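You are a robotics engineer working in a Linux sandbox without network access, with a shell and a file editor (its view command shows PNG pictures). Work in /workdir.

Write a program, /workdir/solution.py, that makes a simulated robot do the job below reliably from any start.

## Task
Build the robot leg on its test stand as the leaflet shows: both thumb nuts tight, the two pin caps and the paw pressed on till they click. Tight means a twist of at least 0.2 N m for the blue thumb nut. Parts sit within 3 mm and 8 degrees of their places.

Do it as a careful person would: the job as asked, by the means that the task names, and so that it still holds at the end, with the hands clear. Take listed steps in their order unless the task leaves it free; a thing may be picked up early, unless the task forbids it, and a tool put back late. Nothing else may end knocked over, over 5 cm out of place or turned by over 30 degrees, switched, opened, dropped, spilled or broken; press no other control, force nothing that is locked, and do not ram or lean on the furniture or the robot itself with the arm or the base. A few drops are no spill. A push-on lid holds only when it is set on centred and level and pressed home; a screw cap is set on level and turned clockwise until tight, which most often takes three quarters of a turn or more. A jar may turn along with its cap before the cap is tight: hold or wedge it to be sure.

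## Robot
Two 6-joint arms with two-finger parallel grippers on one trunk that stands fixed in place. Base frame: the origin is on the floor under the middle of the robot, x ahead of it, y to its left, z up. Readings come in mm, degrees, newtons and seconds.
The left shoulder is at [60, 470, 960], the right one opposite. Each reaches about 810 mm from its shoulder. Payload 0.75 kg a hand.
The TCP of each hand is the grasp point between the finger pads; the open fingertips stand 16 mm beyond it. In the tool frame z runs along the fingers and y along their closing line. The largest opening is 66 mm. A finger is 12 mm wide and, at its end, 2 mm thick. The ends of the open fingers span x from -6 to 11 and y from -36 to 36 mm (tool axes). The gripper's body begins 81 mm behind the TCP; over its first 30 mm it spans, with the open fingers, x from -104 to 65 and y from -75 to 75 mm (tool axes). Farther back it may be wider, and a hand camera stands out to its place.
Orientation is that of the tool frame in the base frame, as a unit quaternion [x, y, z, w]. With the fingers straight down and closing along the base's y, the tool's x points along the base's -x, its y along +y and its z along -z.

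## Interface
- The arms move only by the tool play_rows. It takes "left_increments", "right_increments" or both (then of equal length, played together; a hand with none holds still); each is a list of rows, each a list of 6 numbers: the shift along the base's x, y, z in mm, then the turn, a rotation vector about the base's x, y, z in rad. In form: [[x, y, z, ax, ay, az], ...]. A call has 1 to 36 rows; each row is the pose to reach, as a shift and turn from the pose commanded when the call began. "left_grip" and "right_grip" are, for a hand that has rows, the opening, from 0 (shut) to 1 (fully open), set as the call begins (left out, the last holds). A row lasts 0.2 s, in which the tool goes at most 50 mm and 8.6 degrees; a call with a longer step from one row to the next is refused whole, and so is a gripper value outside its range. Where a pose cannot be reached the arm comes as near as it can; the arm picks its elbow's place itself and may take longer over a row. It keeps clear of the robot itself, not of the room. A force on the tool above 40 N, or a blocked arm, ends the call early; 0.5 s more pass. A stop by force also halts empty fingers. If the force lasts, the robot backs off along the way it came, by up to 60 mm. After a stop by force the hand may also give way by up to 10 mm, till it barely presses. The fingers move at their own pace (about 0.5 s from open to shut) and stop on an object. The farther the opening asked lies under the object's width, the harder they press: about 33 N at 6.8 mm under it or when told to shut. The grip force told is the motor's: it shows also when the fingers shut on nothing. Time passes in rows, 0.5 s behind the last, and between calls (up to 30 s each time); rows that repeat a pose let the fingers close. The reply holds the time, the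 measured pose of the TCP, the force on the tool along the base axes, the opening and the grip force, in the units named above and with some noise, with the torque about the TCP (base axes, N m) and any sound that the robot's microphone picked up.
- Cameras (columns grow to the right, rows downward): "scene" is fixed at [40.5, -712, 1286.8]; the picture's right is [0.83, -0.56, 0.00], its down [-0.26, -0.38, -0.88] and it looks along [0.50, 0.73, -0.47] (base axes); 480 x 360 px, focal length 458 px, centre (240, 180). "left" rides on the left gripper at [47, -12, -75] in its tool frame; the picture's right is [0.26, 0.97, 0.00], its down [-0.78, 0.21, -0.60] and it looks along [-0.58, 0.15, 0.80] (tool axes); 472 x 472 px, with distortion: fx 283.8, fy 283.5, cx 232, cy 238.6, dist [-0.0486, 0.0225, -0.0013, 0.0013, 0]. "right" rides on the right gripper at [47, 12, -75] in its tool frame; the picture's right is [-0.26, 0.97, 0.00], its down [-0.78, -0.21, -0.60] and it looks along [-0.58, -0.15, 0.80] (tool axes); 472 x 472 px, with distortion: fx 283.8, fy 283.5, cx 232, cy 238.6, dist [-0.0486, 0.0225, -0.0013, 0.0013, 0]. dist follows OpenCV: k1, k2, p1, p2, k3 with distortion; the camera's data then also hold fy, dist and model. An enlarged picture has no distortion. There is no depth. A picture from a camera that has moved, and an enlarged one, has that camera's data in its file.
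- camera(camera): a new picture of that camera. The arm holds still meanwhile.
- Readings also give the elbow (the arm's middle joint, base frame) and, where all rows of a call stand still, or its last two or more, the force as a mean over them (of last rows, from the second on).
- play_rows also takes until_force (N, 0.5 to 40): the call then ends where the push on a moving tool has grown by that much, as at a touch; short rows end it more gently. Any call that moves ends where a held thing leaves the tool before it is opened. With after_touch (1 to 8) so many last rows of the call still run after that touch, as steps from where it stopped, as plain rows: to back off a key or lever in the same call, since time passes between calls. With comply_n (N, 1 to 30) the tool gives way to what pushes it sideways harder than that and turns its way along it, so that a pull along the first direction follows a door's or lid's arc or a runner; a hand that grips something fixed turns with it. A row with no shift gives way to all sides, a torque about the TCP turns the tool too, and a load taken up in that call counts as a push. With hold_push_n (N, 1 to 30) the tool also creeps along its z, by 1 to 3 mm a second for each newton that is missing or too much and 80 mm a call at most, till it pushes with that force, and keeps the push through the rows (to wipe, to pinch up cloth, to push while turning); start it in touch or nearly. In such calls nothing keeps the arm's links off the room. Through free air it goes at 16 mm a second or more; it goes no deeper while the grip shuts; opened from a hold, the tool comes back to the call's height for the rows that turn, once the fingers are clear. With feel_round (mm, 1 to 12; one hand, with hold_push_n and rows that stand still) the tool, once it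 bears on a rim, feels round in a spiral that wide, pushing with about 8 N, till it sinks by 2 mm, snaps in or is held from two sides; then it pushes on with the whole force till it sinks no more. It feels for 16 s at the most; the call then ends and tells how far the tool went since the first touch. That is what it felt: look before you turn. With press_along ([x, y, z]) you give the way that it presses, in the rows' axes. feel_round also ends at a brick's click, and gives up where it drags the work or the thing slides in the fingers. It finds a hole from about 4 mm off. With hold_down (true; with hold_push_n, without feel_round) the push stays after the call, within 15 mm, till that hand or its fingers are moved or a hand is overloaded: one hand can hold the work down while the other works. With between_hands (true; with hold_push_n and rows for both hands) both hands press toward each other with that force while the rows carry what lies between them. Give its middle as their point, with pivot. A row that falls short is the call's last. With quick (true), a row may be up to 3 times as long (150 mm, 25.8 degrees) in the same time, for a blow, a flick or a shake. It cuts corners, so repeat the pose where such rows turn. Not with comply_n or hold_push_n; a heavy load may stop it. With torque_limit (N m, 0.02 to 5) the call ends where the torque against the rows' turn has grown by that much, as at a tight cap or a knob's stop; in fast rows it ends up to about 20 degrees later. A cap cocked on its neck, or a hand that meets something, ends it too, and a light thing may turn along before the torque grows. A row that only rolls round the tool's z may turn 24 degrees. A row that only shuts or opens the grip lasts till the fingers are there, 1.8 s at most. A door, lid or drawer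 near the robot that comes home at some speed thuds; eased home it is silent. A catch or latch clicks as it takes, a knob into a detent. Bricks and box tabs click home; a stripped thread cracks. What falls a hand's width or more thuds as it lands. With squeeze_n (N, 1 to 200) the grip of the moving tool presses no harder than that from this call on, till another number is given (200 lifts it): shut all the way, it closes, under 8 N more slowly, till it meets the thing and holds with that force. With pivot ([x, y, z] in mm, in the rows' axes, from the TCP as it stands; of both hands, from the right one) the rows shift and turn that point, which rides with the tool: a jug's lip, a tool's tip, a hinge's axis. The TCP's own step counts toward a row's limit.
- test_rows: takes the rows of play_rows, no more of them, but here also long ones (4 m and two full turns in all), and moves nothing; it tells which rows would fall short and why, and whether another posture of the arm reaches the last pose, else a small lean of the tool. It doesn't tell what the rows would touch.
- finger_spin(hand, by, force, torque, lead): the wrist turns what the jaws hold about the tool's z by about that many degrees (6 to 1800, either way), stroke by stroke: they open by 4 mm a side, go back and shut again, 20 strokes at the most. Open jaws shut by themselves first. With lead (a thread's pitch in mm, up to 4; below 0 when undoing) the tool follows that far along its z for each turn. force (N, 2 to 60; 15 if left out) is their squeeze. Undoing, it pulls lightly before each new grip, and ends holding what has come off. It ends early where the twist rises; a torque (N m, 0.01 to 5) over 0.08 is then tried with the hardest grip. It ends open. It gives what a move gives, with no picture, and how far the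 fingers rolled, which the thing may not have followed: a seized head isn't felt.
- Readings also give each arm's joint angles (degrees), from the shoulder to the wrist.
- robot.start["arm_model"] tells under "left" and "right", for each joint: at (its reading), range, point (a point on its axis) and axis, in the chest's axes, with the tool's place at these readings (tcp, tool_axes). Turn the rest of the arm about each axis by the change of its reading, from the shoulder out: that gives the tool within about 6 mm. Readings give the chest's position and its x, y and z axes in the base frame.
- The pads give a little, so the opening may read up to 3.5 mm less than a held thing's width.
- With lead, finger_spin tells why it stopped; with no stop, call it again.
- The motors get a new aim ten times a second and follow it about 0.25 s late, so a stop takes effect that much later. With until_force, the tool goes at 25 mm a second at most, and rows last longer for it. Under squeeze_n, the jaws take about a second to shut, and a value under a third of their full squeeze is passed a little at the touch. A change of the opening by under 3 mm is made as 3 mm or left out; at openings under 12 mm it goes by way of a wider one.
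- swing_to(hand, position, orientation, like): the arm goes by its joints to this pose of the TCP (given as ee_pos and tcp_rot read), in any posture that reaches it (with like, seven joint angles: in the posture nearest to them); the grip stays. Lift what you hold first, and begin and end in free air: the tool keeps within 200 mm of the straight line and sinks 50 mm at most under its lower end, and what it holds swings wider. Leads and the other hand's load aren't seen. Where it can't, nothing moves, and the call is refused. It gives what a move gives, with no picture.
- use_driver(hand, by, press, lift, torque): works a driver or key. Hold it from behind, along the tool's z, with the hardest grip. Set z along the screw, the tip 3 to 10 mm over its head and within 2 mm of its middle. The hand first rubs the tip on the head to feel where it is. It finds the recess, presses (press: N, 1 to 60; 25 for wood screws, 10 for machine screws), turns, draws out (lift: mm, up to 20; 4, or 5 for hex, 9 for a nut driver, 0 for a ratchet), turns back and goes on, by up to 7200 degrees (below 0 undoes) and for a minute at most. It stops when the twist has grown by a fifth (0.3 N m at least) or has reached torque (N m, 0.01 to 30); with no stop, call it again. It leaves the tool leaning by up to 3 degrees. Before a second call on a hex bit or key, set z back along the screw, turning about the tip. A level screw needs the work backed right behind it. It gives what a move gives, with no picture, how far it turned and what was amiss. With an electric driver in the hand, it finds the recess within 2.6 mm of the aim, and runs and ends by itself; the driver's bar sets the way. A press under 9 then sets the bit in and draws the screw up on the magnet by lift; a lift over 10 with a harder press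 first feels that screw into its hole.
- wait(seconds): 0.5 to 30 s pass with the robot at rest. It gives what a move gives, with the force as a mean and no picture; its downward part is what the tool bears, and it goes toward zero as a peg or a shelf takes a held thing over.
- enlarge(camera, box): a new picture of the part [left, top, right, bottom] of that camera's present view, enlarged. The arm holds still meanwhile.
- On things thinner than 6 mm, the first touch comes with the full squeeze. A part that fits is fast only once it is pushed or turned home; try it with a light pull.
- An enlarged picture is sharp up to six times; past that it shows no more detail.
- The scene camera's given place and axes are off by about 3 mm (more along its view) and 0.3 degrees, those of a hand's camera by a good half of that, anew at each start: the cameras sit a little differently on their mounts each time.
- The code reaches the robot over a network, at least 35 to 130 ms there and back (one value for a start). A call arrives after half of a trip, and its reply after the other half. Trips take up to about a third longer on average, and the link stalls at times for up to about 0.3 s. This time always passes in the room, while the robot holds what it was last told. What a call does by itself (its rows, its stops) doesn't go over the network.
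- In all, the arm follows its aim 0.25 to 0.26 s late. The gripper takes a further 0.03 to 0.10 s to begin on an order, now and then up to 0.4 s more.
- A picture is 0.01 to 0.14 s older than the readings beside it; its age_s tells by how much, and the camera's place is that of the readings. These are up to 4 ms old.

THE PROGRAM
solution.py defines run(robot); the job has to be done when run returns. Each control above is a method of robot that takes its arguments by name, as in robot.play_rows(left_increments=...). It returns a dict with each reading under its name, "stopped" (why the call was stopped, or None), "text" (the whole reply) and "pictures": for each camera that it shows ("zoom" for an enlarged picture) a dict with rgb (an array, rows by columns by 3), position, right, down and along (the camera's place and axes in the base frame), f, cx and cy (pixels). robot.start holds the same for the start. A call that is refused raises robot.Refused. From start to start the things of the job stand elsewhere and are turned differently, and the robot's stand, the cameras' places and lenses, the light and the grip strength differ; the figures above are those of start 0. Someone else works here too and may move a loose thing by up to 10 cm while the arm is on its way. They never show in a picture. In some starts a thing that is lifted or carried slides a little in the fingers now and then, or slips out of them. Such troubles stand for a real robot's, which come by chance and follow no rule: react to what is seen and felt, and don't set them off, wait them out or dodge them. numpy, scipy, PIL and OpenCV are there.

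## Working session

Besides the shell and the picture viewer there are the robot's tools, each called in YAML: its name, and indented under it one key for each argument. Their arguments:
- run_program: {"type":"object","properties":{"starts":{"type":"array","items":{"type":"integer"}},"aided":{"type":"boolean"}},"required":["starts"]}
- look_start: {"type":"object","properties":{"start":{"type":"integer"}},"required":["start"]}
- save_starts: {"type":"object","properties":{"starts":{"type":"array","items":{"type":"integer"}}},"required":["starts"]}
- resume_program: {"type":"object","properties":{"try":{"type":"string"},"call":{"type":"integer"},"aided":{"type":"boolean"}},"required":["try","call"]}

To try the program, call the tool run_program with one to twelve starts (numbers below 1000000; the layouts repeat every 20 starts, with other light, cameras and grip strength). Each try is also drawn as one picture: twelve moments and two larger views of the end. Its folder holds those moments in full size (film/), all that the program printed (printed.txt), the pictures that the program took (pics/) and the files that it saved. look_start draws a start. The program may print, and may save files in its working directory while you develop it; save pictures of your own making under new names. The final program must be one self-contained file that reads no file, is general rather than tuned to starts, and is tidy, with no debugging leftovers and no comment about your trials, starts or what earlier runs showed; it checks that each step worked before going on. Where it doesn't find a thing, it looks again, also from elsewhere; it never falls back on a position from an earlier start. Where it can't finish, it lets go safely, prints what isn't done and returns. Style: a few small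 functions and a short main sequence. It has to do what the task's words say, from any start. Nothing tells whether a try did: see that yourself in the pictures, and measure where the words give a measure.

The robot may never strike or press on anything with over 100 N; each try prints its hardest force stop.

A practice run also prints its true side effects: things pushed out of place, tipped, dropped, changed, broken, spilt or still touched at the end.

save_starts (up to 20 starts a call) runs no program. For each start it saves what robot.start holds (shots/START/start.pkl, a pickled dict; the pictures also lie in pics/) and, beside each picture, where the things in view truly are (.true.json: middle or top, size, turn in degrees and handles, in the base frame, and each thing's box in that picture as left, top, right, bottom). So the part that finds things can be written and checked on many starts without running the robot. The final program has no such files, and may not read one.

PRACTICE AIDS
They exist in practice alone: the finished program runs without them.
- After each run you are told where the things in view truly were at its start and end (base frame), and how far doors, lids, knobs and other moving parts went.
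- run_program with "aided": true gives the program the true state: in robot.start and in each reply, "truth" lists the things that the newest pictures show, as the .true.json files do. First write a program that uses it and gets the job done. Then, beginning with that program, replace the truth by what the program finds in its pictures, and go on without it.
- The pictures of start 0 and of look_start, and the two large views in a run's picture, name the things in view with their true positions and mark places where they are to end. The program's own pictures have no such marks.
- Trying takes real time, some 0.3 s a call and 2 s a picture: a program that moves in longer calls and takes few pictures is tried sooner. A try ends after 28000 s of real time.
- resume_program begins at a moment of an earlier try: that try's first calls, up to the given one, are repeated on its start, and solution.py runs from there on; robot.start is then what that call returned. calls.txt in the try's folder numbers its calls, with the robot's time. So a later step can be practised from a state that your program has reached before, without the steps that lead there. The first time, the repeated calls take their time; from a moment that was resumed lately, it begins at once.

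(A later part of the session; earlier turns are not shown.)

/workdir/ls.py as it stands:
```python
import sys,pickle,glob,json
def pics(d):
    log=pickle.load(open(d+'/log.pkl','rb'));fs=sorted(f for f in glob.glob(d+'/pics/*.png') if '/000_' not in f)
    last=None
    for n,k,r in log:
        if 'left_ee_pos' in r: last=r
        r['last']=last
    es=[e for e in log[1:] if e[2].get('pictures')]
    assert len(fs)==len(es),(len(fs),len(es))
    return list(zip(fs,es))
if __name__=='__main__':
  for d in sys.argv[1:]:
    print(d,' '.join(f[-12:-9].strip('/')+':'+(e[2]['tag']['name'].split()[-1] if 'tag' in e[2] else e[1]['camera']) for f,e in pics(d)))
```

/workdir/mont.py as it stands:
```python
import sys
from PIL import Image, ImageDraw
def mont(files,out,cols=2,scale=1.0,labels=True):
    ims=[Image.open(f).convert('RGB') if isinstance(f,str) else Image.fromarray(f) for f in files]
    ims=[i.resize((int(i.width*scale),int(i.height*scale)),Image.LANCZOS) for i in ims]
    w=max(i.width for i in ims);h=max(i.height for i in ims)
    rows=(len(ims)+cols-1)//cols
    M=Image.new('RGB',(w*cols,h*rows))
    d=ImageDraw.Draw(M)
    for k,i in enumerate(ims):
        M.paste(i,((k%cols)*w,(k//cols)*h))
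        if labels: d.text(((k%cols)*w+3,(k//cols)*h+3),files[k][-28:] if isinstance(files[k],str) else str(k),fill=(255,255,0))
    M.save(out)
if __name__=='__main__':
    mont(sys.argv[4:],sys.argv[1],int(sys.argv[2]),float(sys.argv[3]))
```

```bash
cd /workdir; cat src/g_plan.py src/h_cell.py
```

```text
# ---------------------------------------------------------------- choosing grips


def turns(axis, step, point=(0, 0, 0)):
    return np.array([about(point, axis * a * DEG) for a in range(0, 360, step)])


class Kind:
    """A kind of part: the ways to grip it, and the poses in which it looks and fits the same (twins).

    A pinch is its middle, the closing line's yaw, the part's width there, the length and height of the faces,
    and how much wider the part is above them.
    """

    def __init__(self, shape, pinches, twins=np.eye(4)[None]):
        self.shape, self.twins, self.round = shape, twins, len(twins) > 8
        self.balance = np.average(shape.balls[:, :3], 0, [ConvexHull(solid).volume for solid in shape.solids])
        if self.round:
            ups = [rot(X * tilt * DEG) @ Z for tilt in (0, 180, 90, 20, 40, 65, 120, 150)]
        elif shape.radius < 50:
            ups = [Z, -Z, *[up for a in np.arange(1, 7) * np.pi / 7
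                            for up in ring(np.sin(a), np.cos(a), n=int(7 * np.sin(a)) * 2)]]
        else:
            ups = [Z, -Z, Y, -Y]
        self.attitudes = [T[:3, :3] @ swing(up, Z) for up in ups
                          for T in turns(Z, 360 if self.round and abs(up[2]) > .99 else 20 if shape.radius < 50 else 8)]
        grips = []
        for (rank, pinch), turn in itertools.product(enumerate(pinches), turns(Y, 10)):
            middle, yaw, width, length, height, *overhang = pinch
            R = rot(Z * (yaw - 90) * DEG) @ turn[:3, :3]
            face = np.array([(x, 0, z) for x in np.arange(-length / 2, length / 2 + .1, 2)
                             for z in np.arange(.5 - height / 2, height / 2)]) @ turn[:3, :3]
            for x, z in itertools.product((-2, 3, 8), (17, 15, 13.5, 12, 10, 8, 5, 1)):
                u, _, w = (face + (x, 0, z)).T
                depth = np.min([16.5 - w, w + 6, u + 2.2 - .3 * (w - 17), 7.9 - .2 * (w - 17) - u], 0)
                held = np.clip(depth / 2 + .5, 0, 1).sum() / min(length / 2 + 1, 4)
                if held > 3:
                    cost = .03 * max(9 - held, 0) ** 2 + .01 * abs(x - 3) + .01 * abs(z - 9)
                    cost += .1 * rank + 3 * (width < 10)
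                    grips.append((pose(middle - R @ (x, 0, z), R), width, width + sum(overhang), cost))
        grips = [grip for grip in grips if self.clears_hand(*grip[:2])]
        if not self.round:
            grips += [(grip @ flat(6, 0, 0, 180), *rest) for grip, *rest in grips]
        self.grips, self.widths, self.spans, self.costs = map(np.array, zip(*grips))

    def angle(self, A, B):
        """By how many degrees two poses of the part differ."""
        cosine = ((A[:3, :3] @ self.twins[:, :3, :3] * B[:3, :3]).sum((1, 2)).max() - 1) / 2
        return np.arccos(np.clip(cosine, -1, 1)) / DEG

    def rests(self, T):
        """Attitudes, with their costs, in which to let go of a part that lay at T, on its way to lying upright."""
        up = max((T @ self.twins)[:, 2, :3], key=lambda up: up[2])
        tilt, axis = np.arccos(np.clip(up[2], -1, 1)) / DEG, unit(rotvec(swing(up, Z)))
        if tilt > 135 and not self.round:
            axis = unit(self.grips[0, :3, 1] * (self.grips[0, :3, 1] @ axis + 1e-6))
        tilts = {0: 0}
        if tilt > 45:
            heights = [((self.balance - self.shape.corners) @ rot(axis * a * DEG)[2]).max() for a in range(100)]
            lean = max(np.argmin(np.diff(heights) > 0) - 9, 5)       # from here it still falls upright
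            tilts[lean] = 2 + (heights[lean] - heights[0]) / 5
        if tilt > 45 and self.shape is not BEARING:
            tilts.update(dict.fromkeys([tilt] if not self.round else [90] if tilt < 135 else [90, 105, 180], 0))
        return [(rot(axis * angle * DEG), cost) for angle, cost in tilts.items()]

    def clears_hand(self, grip, width):
        points = apply(inv(grip), self.shape.probes[::3])
        return self.round or PALM.distance(points).min() > 4 and not any(
            FINGER.inside(apply(inv(T), points)).any() for T in fingers(width + 2))


def either_side(shape, twins=np.eye(4)[None]):
    return np.vstack([twins, twins @ about(shape.middle, X * np.pi)])


ROUND = turns(Z, 15)
KINDS = dict(
    frame=Kind(FRAME, [((x, 0, 4), 90, w, 16, 8) for x, w in ((60, 35), (85, 34.2), (125, 31.2))]),
    servo=Kind(SERVO, [((0, 0, 25), 90, 19.8, 30, 17), ((0, 0, 12), 0, 39.5, 18, 22, 14),
                       *[((10, 0, 39.7), yaw, 8, 4.6, 8) for yaw in (25, 85, 145)]]),
    crank=Kind(CRANK, [((0, 0, 4), 25, 19, 0, 8)]),
    bearing=Kind(BEARING, [((0, 0, 3.5), 90, 22, 0, 7)], either_side(BEARING, ROUND)),
    shin=Kind(SHIN, [((0, 0, 7.5), yaw, 32, 0, 15) for yaw in (45, 25, 65)] + [((46, -38.6, 8), 50, 16.6, 10, 14)]),
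    rod=Kind(ROD, [((x, 0, 3), 90, 14, 16, 6) for x in (57.5, 37.5, 77.5)],
             either_side(ROD, turns(Z, 180, ROD.middle))),
    cap=Kind(CAP, [((0, 0, 5), 90, 16, 0, 9)], ROUND),
    spacer=Kind(SPACER, [((0, 0, z), 90, 15.1, 0, 12) for z in (14, 6)], either_side(SPACER, ROUND)),
    cover=Kind(COVER, [((x, 0, 3), 90, 25, 16, 6) for x in (60, 83, 120)], either_side(COVER)),
    nut=Kind(NUT, [((0, 0, 10), 90, 25.8, 0, 9)], ROUND),
    paw=Kind(PAW, [((0, 0, 7), 90, 32, 0, 13)], ROUND))

SLACK = 7           # by how much the fingers open beyond a part's width
SKIN = np.array([(x + (z - 17) * dx, y + (17 - z) * dy, z) for z in (17, 14.5, 12, 8, 4, -1, -7, -14, -22, -32, -45)
                 for x, dx in ((-2.5, .32), (3, .06), (8.2, -.2)) for y, dy in ((0, .05), (1.8, .43))])
HAND = np.vstack([SKIN, SKIN + Y * 33, SKIN * [1, -1, 1] - Y * 33, PALM.probes])


class Ground:
    """How high things stand on the table, cell by cell, also grown sideways by some margins."""
    CORNER, SIZE = np.array([100, -620]), (850, 1350)

    def __init__(self, things):
        heights = np.full(self.SIZE, TABLE, "f4")
        for thing in things:
            for solid, planes in zip(thing.shape.solids, thing.shape.planes):
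                outline = (apply(thing.T, solid)[:, :2] - self.CORNER).round().astype("i4")
                low, high = outline.min(0).clip(0, self.SIZE), (outline.max(0) + 1).clip(0, self.SIZE)
                if (high > low).all():
                    covered = cv2.fillConvexPoly(np.zeros(high - low, "u1"),
                                                 cv2.convexHull((outline - low)[:, ::-1].astype("i4")), 1)
                    cells = np.argwhere(covered) + low
                    roofs = planes @ inv(thing.T)
                    roofs = roofs[roofs[:, 2] > .2]
                    tops = -((cells + self.CORNER) @ roofs[:, :2].T + roofs[:, 3]) / roofs[:, 2]
                    top = tops.min(1, initial=apply(thing.T, solid)[:, 2].max())
                    np.maximum.at(heights, tuple(cells.T), top)
        forms = {r: cv2.MORPH_ELLIPSE if r < 9 else cv2.MORPH_RECT for r in (1, 3, 6, 10, 25)}
        self.grown = {r: cv2.dilate(heights, cv2.getStructuringElement(forms[r], (2 * r + 1,) * 2)) for r in forms}
        self.grown[-3] = cv2.erode(heights, np.ones((7, 7)))

    def depths(self, T, points, margins):
        """How far each pose would have to rise for these points of it to clear everything, for each margin."""
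        points = T[..., :3, :3].astype("f4") @ points.swapaxes(-1, -2).astype("f4") + T[..., :3, 3:].astype("f4")
        i, j = [(points[..., k, :] - (self.CORNER[k] - .5).astype("f4")).astype("i4").clip(0, self.SIZE[k] - 1)
                for k in (0, 1)]
        cells = i * self.SIZE[1] + j
        return [(self.grown[r].take(cells) - points[..., 2, :]).max(-1) for r in margins]

    def crowding(self, T, widths, slack, drop=0):
        """What it costs that the hand comes near things at these poses, and by how much it has to stay higher."""
        open_finger = SKIN + Y * (widths[:, None, None] + slack) / 2
        tips = SKIN[:18] + Y * widths[:, None, None] / 2
        points = np.concatenate([open_finger, tips], 1)
        tight, near, wide = self.depths(T, np.concatenate([points, points * [1, -1, 1]], 1), (1, 3, 6))
        palm, = self.depths(T, PALM.probes, [10])
        rise = np.maximum(np.maximum(tight + 1, palm + 3), 0)
        cost = .25 * rise + .2 * (near + 1 - rise).clip(0, 4) + .05 * (wide + 1 - rise).clip(0, 4)
        cost += .04 * (palm + 15 - rise).clip(0)
        return np.where(rise > drop, np.inf, cost), rise


def strain(arm, T):
    """What it costs the arm to work at these poses and above them; infinite where it can't."""
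    cost = 0
    for rise in 0, 55:
        q = arm.joints(pose(Z * rise) @ T)
        spare = np.minimum(q - LOWEST_JOINTS, HIGHEST_JOINTS - q)
        cost = cost + np.where(spare.min(-1) > 0, ((1 - spare / [10, 10, 30, 25, 15, 12]).clip(0) ** 2).sum(-1), np.inf)
    wrist = T[..., :3, 3] - 200 * T[..., :3, 2]
    from_trunk = np.hypot(wrist[..., 0] - 170, (abs(wrist[..., 1]) - 200).clip(0))
    cost = cost + np.where((from_trunk > 75) & (wrist[..., 0] > 100), (1 - (from_trunk - 75) / 30).clip(0) ** 2, np.inf)
    sight = -(T[..., 2, :3] @ unit(Z * 13 - arm.seat[:3, 3]))
    return cost + 1.5 * (1 + T[..., 2, 2]) + 3 * (.85 - sight).clip(0) ** 2 + .15 * (q[..., 3] / 90) ** 2


def options(arms, ground, kind, T, grips, widths, drop=0):
    """For each arm and grip, the least cost of holding the part so at T, with the tool's pose and its rise."""
    tools = T @ kind.twins[:, None] @ grips
    costs, rises = np.full((len(arms), *tools.shape[:2]), np.inf), np.zeros(tools.shape[:2])
    slant = abs(tools[..., 2, 1]) - abs(tools[..., 2, 1]).min()
    chosen = (tools[..., 2, 2] < -.4) & (slant < .45)
    if chosen.any():
        costs[:, chosen] = [strain(arm, tools[chosen]) for arm in arms]
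        chosen = np.isfinite(costs).any(0)
    if chosen.any():
        widths = np.broadcast_to(widths, chosen.shape)[chosen]
        crowding, rises[chosen] = ground.crowding(tools[chosen], widths, SLACK, drop)
        costs[:, chosen] += crowding + 10 * slant[chosen] ** 2
    best = costs.argmin(1), np.arange(len(grips))
    return costs.min(1), tools[best], rises[best]


# ---------------------------------------------------------------- the work place

# point looked at, distance, roll and lean of the hand
SURVEY = dict(
    left=[((440, 410), 330, 0, (0, 0)), ((430, 380), 300, 110, (0, -15)), ((470, 400), 300, -100, (20, 10)),
          ((400, 130), 360, -20, (-5, 0)), ((470, 80), 330, 130, (20, 10)), ((440, 60), 340, -110, (15, -20)),
          ((540, 60), 360, 30, (15, 15)), ((330, 40), 330, 70, (5, -15))],
    right=[((340, -240), 330, -40, (0, 0)), ((450, -280), 300, 100, (5, -15)), ((600, -230), 330, -20, (5, 0)),
           ((440, -170), 300, -130, (20, 15)), ((340, -60), 330, 40, (0, -10)), ((460, 40), 360, 130, (25, 10)),
           ((580, -70), 340, -70, (15, 0)), ((410, -170), 310, -10, (-8, 0))])
LOOK_ALIKES = ("servo", "paw"), ("bearing", "cap", "spacer"), ("shin", "cover", "frame")
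CLEAR = .4          # the score from which a part counts as recognised
DOWN = np.diag([-1., 1, -1])
TIPS = np.array([turn @ pose(R=rot(Y * tilt * DEG) @ DOWN) @ pose((np.clip(tilt / 3, -5, 5) - 2.85, 0, -17))
                 for turn in turns(Z, 15) for tilt in range(-50, 51, 10)])      # with the fingertips at the origin


class Part(Thing):
    """A part of the leg: its last pose, how clearly it was seen, its place on the stand and the grip on it."""

    def __init__(self, name):
        super().__init__(name, KINDS[name].shape)
        self.kind, self.clarity = KINDS[name], 0
        self.last = self.place = self.grip = self.span = None


def padded(points, margin):
    return points + unit(points - points.mean(0)) * margin


def bulk(arm):
    """Points on the hand and on what it holds, in the tool's frame."""
    return np.vstack([HAND, apply(inv(arm.load.grip), arm.load.shape.probes)]) if arm.load else HAND


def viewing(arm, point, distance, roll, lean, ray=(-.27, 0, 1)):
    """The tool's pose from which its camera sees the point along this ray of the tool."""
    reach = point - arm.shoulder[:3, 3]
    R = rot(Z * np.arctan2(reach[1], reach[0])) @ rot(np.r_[lean[1], -lean[0], 0] * DEG) @ rot(Z * roll * DEG) @ DOWN
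    return pose(point - R @ (unit(np.array(ray)) * distance + arm.mount[:3, 3]), R)


class Cell:
    """Both arms and all that is known about the things on the table."""

    def __init__(self, robot, names):
        self.arms, self.parked = [Arm(robot, "left"), Arm(robot, "right")], set()
        self.parts = [Part(name) for name in sorted(names, key=lambda name: -KINDS[name].shape.radius)]
        self.stand, self.boards = Thing("stand", STAND), [Thing("board", BOARD), Thing("board", BOARD)]
        self.things, self.built, self.drawn = [], {}, set()
        self.sides, self.table_edge = itertools.cycle((0, 20, -20)), None
        self.setbacks = Trouble, robot.Refused, ValueError, IndexError, cv2.error

    def known(self, without=None):
        return [thing for thing in self.things if thing is not without and thing.T is not None]

    def ground(self, without=None):
        return Ground(self.known(without))

    def screens(self, without=None):
        return [(thing.shape, thing.T, -.1) for thing in self.known(without)]

    def clicks(self):
        return sum(arm.clicks for arm in self.arms)

    def park(self, arm):
        if arm not in self.parked:
            self.travel(arm, pose((280, 440 * arm.sign, 1120), DOWN), park=True)
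            self.parked.add(arm)

    def travel(self, arm, T, grip=None, park=False):
        """Takes the hand, and a part in it, to T over everything on the table."""
        if not park:
            self.park(self.arms[arm is self.arms[0]])
            self.parked.discard(arm)
        arm.anchor()
        ground, hand = self.ground(), bulk(arm)

        def rise(tool):
            return max(ground.depths(tool, hand, [25])[0] + 15, TABLE + 60 - apply(tool, hand)[:, 2].min(), 0)

        def joints(tool):
            return arm.joints(tool).clip(LOWEST_JOINTS, HIGHEST_JOINTS)

        start, end = joints(raised(arm.tool(), rise(arm.tool()))), joints(raised(T, rise(T)))
        path = np.linspace(start, end, int((abs(end - start) * [1, 1, 1, .5, .5, .5]).max() / 3) + 2)
        for q in [*path, *path]:
            q[1] += rise(arm.tool(q)) / forward(q)[1][2, 1]
        arm.play([q + arm.sag(q) + arm.trim for q in [*path, path[-1]]], grip)
        if not park:
            arm.move(T, pace=20)

    def overlook(self):
        """Pictures of the whole table from both hands, each time from somewhat other sides."""
        views, turn = [], next(self.sides)
        for arm in self.arms:
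            for point, distance, roll, lean in SURVEY[arm.side]:
                self.travel(arm, viewing(arm, np.array([*point, TABLE + 10.]), distance, roll + turn, lean), grip=66)
                views.append(arm.look())
            arm.green = board_green(views[-len(SURVEY[arm.side]):])
        return views

    def landmarks(self):
        """Finds the boards and the stand between them, and the first time also the arms' errors; gives the views."""
< truncated lines 279-373 >
...               sightings.append(self.identify(missing, shape, T))
                if not self.accept(*sightings[-1], CLEAR):
                    ruled_out.append(Thing("nothing", SPOT, flat(*apply(T, shape.middle)[:2], TABLE)))
        for sighting in sorted(sightings, key=first, reverse=True):
            self.accept(*sighting, .7 * CLEAR)

    def identify(self, parts, shape, T):
        """Looks from two sides at a shape glimpsed at T; gives a score, the pose and which of these parts it is."""
        point = apply(T, shape.middle)
        rise = self.ground().depths(pose(point), np.zeros((1, 3)), [3])[0] + 8
        point = point + Z * rise
        points = ring(28, point[2], *point[:2], 12) if shape.radius < 50 else apply(raised(T, rise), shape.probes[::5])
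        try:
            views = self.observe_twice(points)
        except Trouble:
            return 0, T, parts[0]
        known, ground = self.known(), self.ground()
        found = max([(*recognise(part.kind, views, point, known, ground, [T] * (part.shape is shape)), part)
                     for part in {part.name: part for part in parts[::-1]}.values()], key=first)
        score, T, part = found; log(shown(part.shape, T, views), 'identify', part.name, round(score, 2), apply(T, part.shape.middle), round(np.arccos(np.clip(T[2, 2], -1, 1)) / DEG))  # DEV
        return found

    def accept(self, score, T, part, least):
        """Notes that a missing part lies at T, if it was seen well enough there and nothing else lies there."""
        middle = apply(T, [part.shape.middle])
        taken = any(other.shape.inside(apply(inv(other.T), middle), -1)[0] for other in self.known())
        if score < least or part.T is not None or taken:
            return False
        part.T, part.last, part.clarity = T, T, score
        return True

    def find(self, name):
        """A loose part of this name. Parts that went missing are looked for where they were, then everywhere."""
        lost = [part for part in self.parts if part.T is None and part.last is not None]
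        for part in lost:
            if part.T is None and not self.accept(*self.identify([part], part.shape, part.last), .85 * CLEAR):
                part.last = None
        for again in range(3):
            loose = [part for part in self.parts if part.name == name and part.place is None and part.T is not None]
            if loose and (again or all(part.T is not None for part in lost)):
                return max(loose, key=lambda part: abs(part.T[2, 2]) + part.clarity / 10)
            if again < 2:
                self.take_stock(self.overlook())
        raise Trouble(f"no {name} is to be seen")

    def resting_places(self, part, ground):
        """Poses, with their costs, in which the part could be put down on level ground for a new grip."""
        heights = ground.grown[1]
        even = cv2.morphologyEx(heights, cv2.MORPH_GRADIENT, np.ones((3, 3))) < .5
        even[:int(self.table_edge - ground.CORNER[0])] = False
        room = cv2.distanceTransform(even.astype("u1"), cv2.DIST_L2, 3)
        cells = np.mgrid[250:620:5, -200:240:5].reshape(2, -1).T
        level = heights[tuple((cells - ground.CORNER).T)]
        far = np.max([norm(cells - arm.shoulder[:2, 3], axis=1) for arm in self.arms], 0)
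        on_stand = STAND.inside(apply(inv(self.stand.T), np.c_[cells, level - 1]))
        risks = (self.table_edge + 80 - cells[:, 0]).clip(0) / 120 + on_stand + np.where(level > TABLE + 12, np.inf, 0)
        for R, extra in part.kind.rests(part.last):
            step = 360 if part.kind.round and abs(R[2, 2]) > .99 else 30 if part.shape.radius < 50 else 15
            for yaw in range(0, 360, step):
                T = flat(0, 0, 0, yaw) @ pose(R=R) @ pose(-part.shape.middle)
                points = apply(T, part.shape.probes)
                footprint = np.unique(points[:, :2] // 4, axis=0).astype(int) * 4 + 2
                clear = room[tuple((cells[:, None] + footprint - ground.CORNER).T)].min(0)
                costs = np.where(clear > 5, extra + risks + (1 - clear / 40).clip(0), np.inf)
                for _ in range(12 if part.kind.round and R[2, 2] > .99 else 4):
                    best = np.argmin(costs + (far - 560).clip(0) / 100)
                    if np.isfinite(costs[best]):
                        yield costs[best], pose((*cells[best], level[best] - points[:, 2].min())) @ T
                    costs[norm(cells - cells[best], axis=1) < 45] = np.inf

    def route(self, part, goal, drop):
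        """The arm, tool pose and grip for taking a part, and where to take it: the goal or a resting place."""
        kind, ground = part.kind, self.ground(part)

        def costs(T, drop=0):
            return options(self.arms, ground, kind, T, kind.grips, kind.spans, drop)

        sunk = max(ground.depths(part.T, part.shape.corners, [-3])[0], 0)
        (take, tools, rises), (leave, ends, _) = costs(raised(part.T, sunk), 1.5), costs(goal, drop)
        take += rises
        leave += kind.costs
        if part.name == "bearing":      # it needs a light touch, which a slanting hand lacks
            leave += 15 * (ends[..., 2, 2] + .8).clip(0)
        routes = [(take + leave, goal)]
        rests = list(self.resting_places(part, ground)) if routes[0][0].min() > leave.min() + 1.5 else []
        if rests:
            holds = np.array([costs(T)[0] + cost / 2 for cost, T in rests])
            between = np.array([(hold + kind.costs + holds).min((1, 2)) for hold in holds]) + 1
            onward = (holds + leave).min((1, 2)) + 1
            for _ in range(2):
                onward = np.minimum(onward, (between + onward).min(1))
            routes += [(take + hold + kind.costs + then, T) for hold, then, (_, T) in zip(holds, onward, rests)]
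        cost, T = min(routes, key=lambda route: route[0].min())
        log('route', part.name, np.round(routes[0][0].min(), 1), np.sort([r[0].min() for r in routes[1:]])[:4], len(rests), leave.min(1), T[:3, 2], apply(T, part.shape.middle))  # DEV
        if not np.isfinite(cost.min()):
            self.make_room(part)
            raise Trouble(f"no way to grip the {part.name} as it lay")
        a, g = np.unravel_index(cost.argmin(), cost.shape)
        return self.arms[a], raised(tools[a, g], rises[a, g] - sunk), g, T

    def touch(self, points, opening):
        """Brings the fingertips, so far open, just over the easiest of these points; gives the arm and the pose."""
        tools = np.vstack([pose(point) @ TIPS for point in points])
        crowding = self.ground().crowding(raised(tools, 3), np.full(len(tools), opening), 0, 3)[0]
        costs = np.array([strain(arm, tools) + crowding for arm in self.arms])
        if not np.isfinite(costs.min()):
            raise Trouble("no hand can reach there")
        a, k = np.unravel_index(costs.argmin(), costs.shape)
        arm, tool = self.arms[a], tools[k]
        self.travel(arm, raised(tool, 45), grip=opening)
        arm.move(raised(tool, 25))
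        arm.settle(raised(tool, 22), within=1, tries=3)
        arm.move(raised(tool, 4), pace=4)
        arm.settle(raised(tool, 3), within=.8, tries=2)
        log('  touch', arm.side, round(np.arccos(-tool[2, 2]) / DEG), g6(arm.tool(), tool))  # DEV
        return arm, tool

    def make_room(self, part):
        """If a part lies behind a board's rail, draws that board a little toward the robot, but only once."""
        for board in self.boards:
            along, beyond, _ = apply(inv(board.T) @ part.T, part.shape.middle)
            if abs(along) < 150 and beyond > 134 and board not in self.drawn:
                arm, tool = self.touch(apply(board.T, [(x, 156, 14) for x in (0, 15, -15)]), 0)
                self.drawn.add(board)
                arm.move(raised(pose(-36 * board.T[:3, 1]) @ tool, 2), pace=3, learn=False)
                log('  drawn', g6(arm.tool(), tool), arm.reply.get(arm.side + '_force'))  # DEV
                arm.move(raised(pose(8 * board.T[:3, 1]) @ arm.tool(), 40), pace=6)
                self.survey()
                return

    def measure(self, arm, thing, shift, turn, reach, around=None):
        """Looks at a thing that lies still, or at the piece of it around some points, and fits it anew."""
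        view = arm.look(padded(apply(thing.T, thing.shape.corners) if around is None else around, reach))
        if arm.load:
            view.screens.append((arm.load.shape, view.tool @ inv(arm.load.grip), 1))
        fit = locate(view, thing.shape, thing.T, spread(shift, turn), reach, self.screens(thing))
        log(shown(thing.shape, fit.T, [view], self.screens(thing), thing.T), 'measure', thing.name, round(fit.score, 2), fit.count, g6(fit.T, thing.T))  # DEV
        return fit

    def measure_in_hand(self, arm):
        """Sees how the part sits in the fingers, where it can slide, tip and turn a little."""
        part, fits = arm.load, []
        view = arm.look(padded(apply(arm.tool() @ inv(part.grip), part.shape.corners), 8))
        up = part.grip[2, :3]
        tries = 3 * Y, 3 * up, 7 * Y, 6 * up, 13 * Y, 22 * Y
        for turn in [0 * Y, *[sign * turn for turn in tries for sign in (1, -1)]]:
            fits.append(locate(view, part.shape, view.tool @ about(Z * 12, turn * DEG) @ inv(part.grip),
                               spread((2, 1, 2), (.7, 1.5, 1.5)), 6, frame=view.tool @ pose(Z * 12)))
            if fits[0].score > .75 * part.clarity:
                break
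        fit = max(fits, key=lambda fit: fit.score + .03 * (fit is fits[0]))
        log(shown(part.shape, fit.T, [view], (), view.tool @ inv(part.grip)), 'in hand', part.name, round(fit.score, 2), f'/{part.clarity:.2f}', fit.count, g6(inv(view.tool) @ fit.T, inv(part.grip)), arm.opening)  # DEV
        if fit.score < .35 * part.clarity:
            raise Trouble(f"the {part.name} is not clearly seen in the fingers")
        part.grip = inv(fit.T) @ view.tool

    def vantage(self, arm, hover, targets):
        """A pose at or beside the hover pose from which the camera sees most of some things near some points."""
        def sees(tool):
            if not np.isfinite(strain(arm, raised(tool, -25))) or ground.depths(tool, bulk(arm), [6])[0] > -6:
                return 0
            view, seen = View.foreseen(arm, tool), []
            load = [(arm.load.shape, tool @ inv(arm.load.grip), 2)] if arm.load else []
            for thing, point in targets:
                points = apply(thing.T, thing.shape.probes)
                points = np.vstack([points[norm(points - point, axis=1) < 30][::2], ring(6, point[2], *point[:2], 12)])
                shown = view.shows(points, load, 30)
                seen.append(shown.mean() + shown[-12:].mean())
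            return np.sqrt(seen).mean() - norm(tool[:2, 3] - hover[:2, 3]) / 500

        ground = self.ground()
        shifts = [Z * 0, *ring(20, 0, n=8), *ring(35, 5, n=12), *ring(50, 10, n=12)]
        return max((pose(shift) @ hover for shift in shifts), key=sees)

    def pick(self, arm, part, tool, grip):
        """Looks at the part once more, grips it, lifts it and sees how it sits."""
        width, part.span = part.kind.widths[grip], part.kind.spans[grip]
        self.travel(arm, self.vantage(arm, raised(tool, 45), [(part, apply(tool, Z * 10))]), grip=66)
        fit = self.measure(arm, part, (3, 3, 2), (.7, .7, 3), 12)
        shift = norm(apply(fit.T, part.shape.middle) - apply(part.T, part.shape.middle))
        tool, part.last, part.T = fit.T @ inv(part.T) @ tool, fit.T, None
        if fit.score < .45 * part.clarity or shift > 5:
            raise Trouble(f"the {part.name} is no longer where it was")
        up = unit(Z - tool[:3, 1] * tool[2, 1])
        arm.move(raised(tool, 40), grip=part.span + SLACK + 2)
        for height, pace in (22, 10), (8, 5), (1, 4):
            arm.move(pose(up * height) @ tool, pace)
        arm.settle(tool, within=1, tries=4)
        log('  at grip', arm.side, g6(arm.tool(), tool), 'tilt', round(np.arccos(-tool[2, 2]) / DEG), (inv(tool) @ part.last @ [*part.shape.middle, 1])[:3])  # DEV
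        arm.grip(0)
        log('  shut', arm.opening, width, arm.reply[arm.side + '_grip_force'], gap(arm.tool(), tool)[:3])  # DEV
        if not -4 < arm.opening - width < 2:
            raise Trouble(f"the fingers missed the {part.name}")
        arm.load, part.grip = part, inv(part.last) @ arm.tool()
        part.grip = part.grip @ pose(Y * (inv(part.grip) @ inv(part.last) @ tool)[1, 3])
        arm.move(raised(arm.tool(), 50))
        self.measure_in_hand(arm)

    def hold_at(self, arm, goal, drop):
        """What it costs to set the held part at the goal, the tool's pose for it, and how far above it must stay."""
        part = arm.load
        found = options([arm], self.ground(), part.kind, goal, part.grip[None], np.array([part.span]), drop)
        return [value[0, 0] for value in found]

    def let_go(self, arm):
        arm.grip(max(arm.opening + 1, arm.load.span if arm.load else 0) + SLACK)
        arm.load = None
        arm.move(raised(arm.tool(), 45))

    def put_down(self, arm, places):
        """Puts the held part down at the best of these places, or as it hangs if none of them can be reached."""
        part = arm.load
        T = min(places, key=lambda place: place[0] + min(self.hold_at(arm, place[1], 5)[0], 99))[1]
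        cost, tool, _ = self.hold_at(arm, T, 5)
        if not np.isfinite(cost):
            held = arm.tool() @ inv(part.grip)
            shift = apply(T, part.shape.middle) - apply(held, part.shape.middle)
            tool = pose(shift) @ arm.tool()
            tool = raised(tool, self.ground().depths(tool, bulk(arm), [3])[0])
        self.travel(arm, raised(tool, 20))
        arm.move(raised(tool, 6), pace=5)
        arm.settle(raised(tool, 3), within=1.5, tries=2)
        arm.move(raised(tool, -1), pace=2, learn=False)
        log('  down', gap(arm.tool(), tool) / [1, 1, 1, DEG, DEG, DEG])  # DEV
        part.last, part.place = arm.tool() @ inv(part.grip), None
        self.let_go(arm)

    def fetch(self, name, place):
        """Gets a part into a hand, gripped so that it can go to its place; gives the arm."""
        for _ in range(5):
            part, goal = self.find(name), self.stand.T @ place
            arm, tool, grip, T = self.route(part, goal, 6)
            self.pick(arm, part, tool, grip)
            if T is goal:
                return arm
            self.put_down(arm, [(0, T)])
        raise Trouble(f"the {name} does not come to lie right")

    def free_hands(self):
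        """After a step that went wrong: puts down what is held, opens the fingers and lifts them."""
        for arm in self.arms:
            if arm.load and arm.opening > 3:
                self.put_down(arm, [*self.resting_places(arm.load, self.ground()), (50, arm.load.last)])
            elif arm not in self.parked:
                self.let_go(arm)
                self.park(arm)
```

```bash
cd /workdir; cat runs/047_start152/calls.txt | sed -n '255,300p' | cut -c1-220; ls runs/047_start152; cat t20.py; cat off.py; cat exp/r140.py
```

```text
255 848.8 s play_rows
256 848.9 s enlarge
257 853.5 s play_rows
258 854.8 s play_rows
259 855.0 s enlarge
260 863.4 s play_rows
261 867.6 s play_rows
262 873.9 s play_rows
263 875.0 s play_rows
264 875.1 s enlarge
265 885.1 s play_rows
266 887.0 s play_rows
267 893.7 s play_rows
268 897.9 s play_rows
269 899.0 s play_rows
270 899.1 s enlarge
271 903.2 s play_rows
272 911.4 s play_rows
273 912.4 s play_rows
274 913.4 s play_rows
275 913.6 s enlarge
276 915.7 s play_rows
277 917.5 s play_rows
278 925.5 s play_rows
279 927.3 s play_rows
280 931.4 s play_rows
281 932.5 s play_rows
282 932.6 s enlarge
283 936.7 s play_rows
284 944.6 s play_rows
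285 945.7 s play_rows
286 946.8 s play_rows
287 946.9 s enlarge
288 949.0 s play_rows
289 950.8 s play_rows
290 956.0 s play_rows
291 960.1 s play_rows
292 961.1 s play_rows
293 961.2 s enlarge
294 965.4 s play_rows
295 973.4 s play_rows
296 974.5 s play_rows
297 975.5 s play_rows
298 975.6 s enlarge
299 977.9 s play_rows
300 979.7 s play_rows
calls.txt
film
film.png
pics
printed.txt
solution.py
from off import *
import off
off.log=print
c=state('runs/042_start140',1);s=LEAFLET_STEPS[1];p=[p for p in c.parts if p.name=='servo'][0]
print(c.table_edge,c.boards[1].T[:3,3],yaw_of(c.boards[1].T) if 0 else '')
k=p.kind
for side in (90,-90):
  for yaw in (-16,164):
    T=pose((393,-90,761),rot(Z*yaw*DEG)@rot(X*side*DEG))@pose(-p.shape.middle)
    p.T=p.last=T;print('shaft dir',T[:3,2])
    g=c.ground(p);take=options(c.arms,g,k,T,k.grips,k.spans,1.5)[0];print('take',take.min(1),np.isfinite(take).sum(1))
    for a in (0,1):
        f=np.isfinite(take[a]);print(a,[(w,np.round(sorted(set(np.round(np.arccos(-k.grips[f&(k.widths==w),2,2])/DEG))))) for w in set(k.widths[f])])
    try: r=c.route(p,c.stand.T@s.place,6)
    except Trouble as e: print(e)
leave=options(c.arms,g,k,c.stand.T@s.place,k.grips,k.spans,6)[0]
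for a in (0,1):
    f=np.isfinite(leave[a]);print('leave',a,[(w,np.round(sorted(set(np.round(np.arccos(-k.grips[f&(k.widths==w),2,2])/DEG))))) for w in set(k.widths[f])])
import glob,json,pickle,time,sys
from PIL import Image
from ls import pics
from mont import mont
exec(''.join(open(f).read() for f in sorted(glob.glob('/workdir/src/*.py'))))
np.set_printoptions(precision=2,suppress=True,linewidth=200)
def load(f):
    c=json.load(open(f[:-4]+'.json'));c['rgb']=np.array(Image.open(f).convert('RGB'));return c
SH=dict(stand=STAND,frame=FRAME,rod=ROD,cover=COVER,shin=SHIN,servo=SERVO,crank=CRANK,bearing=BEARING,spacer=SPACER,cap=CAP,nut=NUT,paw=PAW)
def truthpose(t):
    sh=SH[t['name'].split()[-1]];R=rot(Z*t['yaw']*DEG);return pose(np.array(t['centre'])-R@sh.middle,R)
def draw(view,items,s=2):
    im=cv2.resize(view.rgb,None,fx=s,fy=s,interpolation=cv2.INTER_CUBIC)
    for k,(sh,T) in enumerate(items):
        e=Edges(view,sh,T,.5,[(a,b,-.1) for j,(a,b) in enumerate(items) if j!=k],most=3000)
        if not len(e.index): continue
        m,w,_=e.match(T,.15)
        for u,ww in zip(e.pixels,w): cv2.circle(im,tuple(np.round((u*s+(s-1)/2)*16).astype(int)),12,(0,255,0) if ww>.25 else (255,0,0),-1,cv2.LINE_AA,4)
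    return im
def replay(d):
    log=pickle.load(open(d+'/log.pkl','rb'))
    class Rb: start=log[0][2]
    arms={s:Arm(Rb,s) for s in('left','right')};views=[]
    for f,(n,k,r) in pics(d):
        a=arms[k['camera']];a.note(r['last']);v=View(load(f),a);v.file=f;v.box=k['box'];views.append(v)
    return log,arms,views
def survey(d,full=True):
    log,arms,views=replay(d);E,L=pickle.load(open(d+'/cal.pkl','rb'))
    big=[v for v in views if v.box[2]-v.box[0]>400]
    for a,e in zip(arms.values(),E): a.errors=e;a.green=board_green([v for v in big if v.arm is a])
    for v in views: v.place()
    return log,arms,big if full else views,L
def ortho(views,T,x0,x1,y0,y1,res):
    ys,xs=np.mgrid[y1:y0:-res,x0:x1:res];P=apply(T,np.stack([xs,ys,0*xs],-1));L=[]
    for v in views:
        u=v.project(P)[0].astype('f4');im=cv2.remap(v.rgb,u,None,cv2.INTER_LINEAR).astype('f4');m=cv2.remap((colour_map(v)>=0).astype('u1'),u,None,cv2.INTER_NEAREST);im[m==0]=np.nan;L.append(im)
    import warnings;warnings.simplefilter('ignore')
    return np.nan_to_num(np.nanmedian(L,0)).astype('u1')
def unpack(d):
    v=View.__new__(View);v.__dict__.update(d);v.rgb=cv2.imdecode(d['jpg'],1);v.blurred={};v.colours=None
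    class A: green=d['green']
    v.arm=A;v.screens=[(globals()[a],b,c) for a,b,c in d['screens']];return v
def fitpkl(f):
    n,T,vs,*g=pickle.load(open(f,'rb'));return globals()[n],T,[unpack(d) for d in vs],(g or [None])[0]
def log(*a): pass
def state(d,k=0):
    class R: pass
    u=pickle.Unpickler(open(f'{d}/state{k}.pkl','rb'));u.persistent_load=lambda p:{'S':lambda:globals()[p[1]],'C':lambda:globals()[p[1]],'K':lambda:KINDS[p[1]],'R':lambda:R,'D':lambda:pickle.loads(p[1])}[p[0]]()
    return u.load()[0]
def runviews(d,cell,a=0,b=16):
    V=[]
    for f,(n,k,r) in pics(d)[a:b]:
        arm=cell.arms[k['camera']=='right'];arm.opening=r['last'][arm.side+'_opening'];V.append(View(load(f),arm))
    return V

RESUME='/workdir/runs/042_start140/state1.pkl';UPTO=2
def run(robot):
    robot=ROBOT[0]=Log(robot);cv2.setNumThreads(1);k=0;cell=None
    try:
        if RESUME: cell,k=restore(robot,RESUME)
        else: cell=Cell(robot,[s.name for s in LEAFLET_STEPS]);cell.survey()
        CELL[0]=cell;p=[p for p in cell.parts if p.name=='servo'][0];p.T=None;cell.parked={cell.arms[0]}
        for a in cell.arms: a.note(robot.start);a.sent=a.resting();a.adrift=True
        for k in range(k,UPTO):
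            dump(cell,robot,k);carry_out(cell,LEAFLET_STEPS[k])
        dump(cell,robot,UPTO);log('DONE')
    except (Trouble,robot.Refused) as e: log('GIVE UP',k,e);print('GIVE UP',k,e)
    except Exception:
        import traceback;log('CRASH',traceback.format_exc()[-700:]);print('CRASH')
    try: cell.free_hands()
    except Exception as e: log('END',e)
    robot.save()
```

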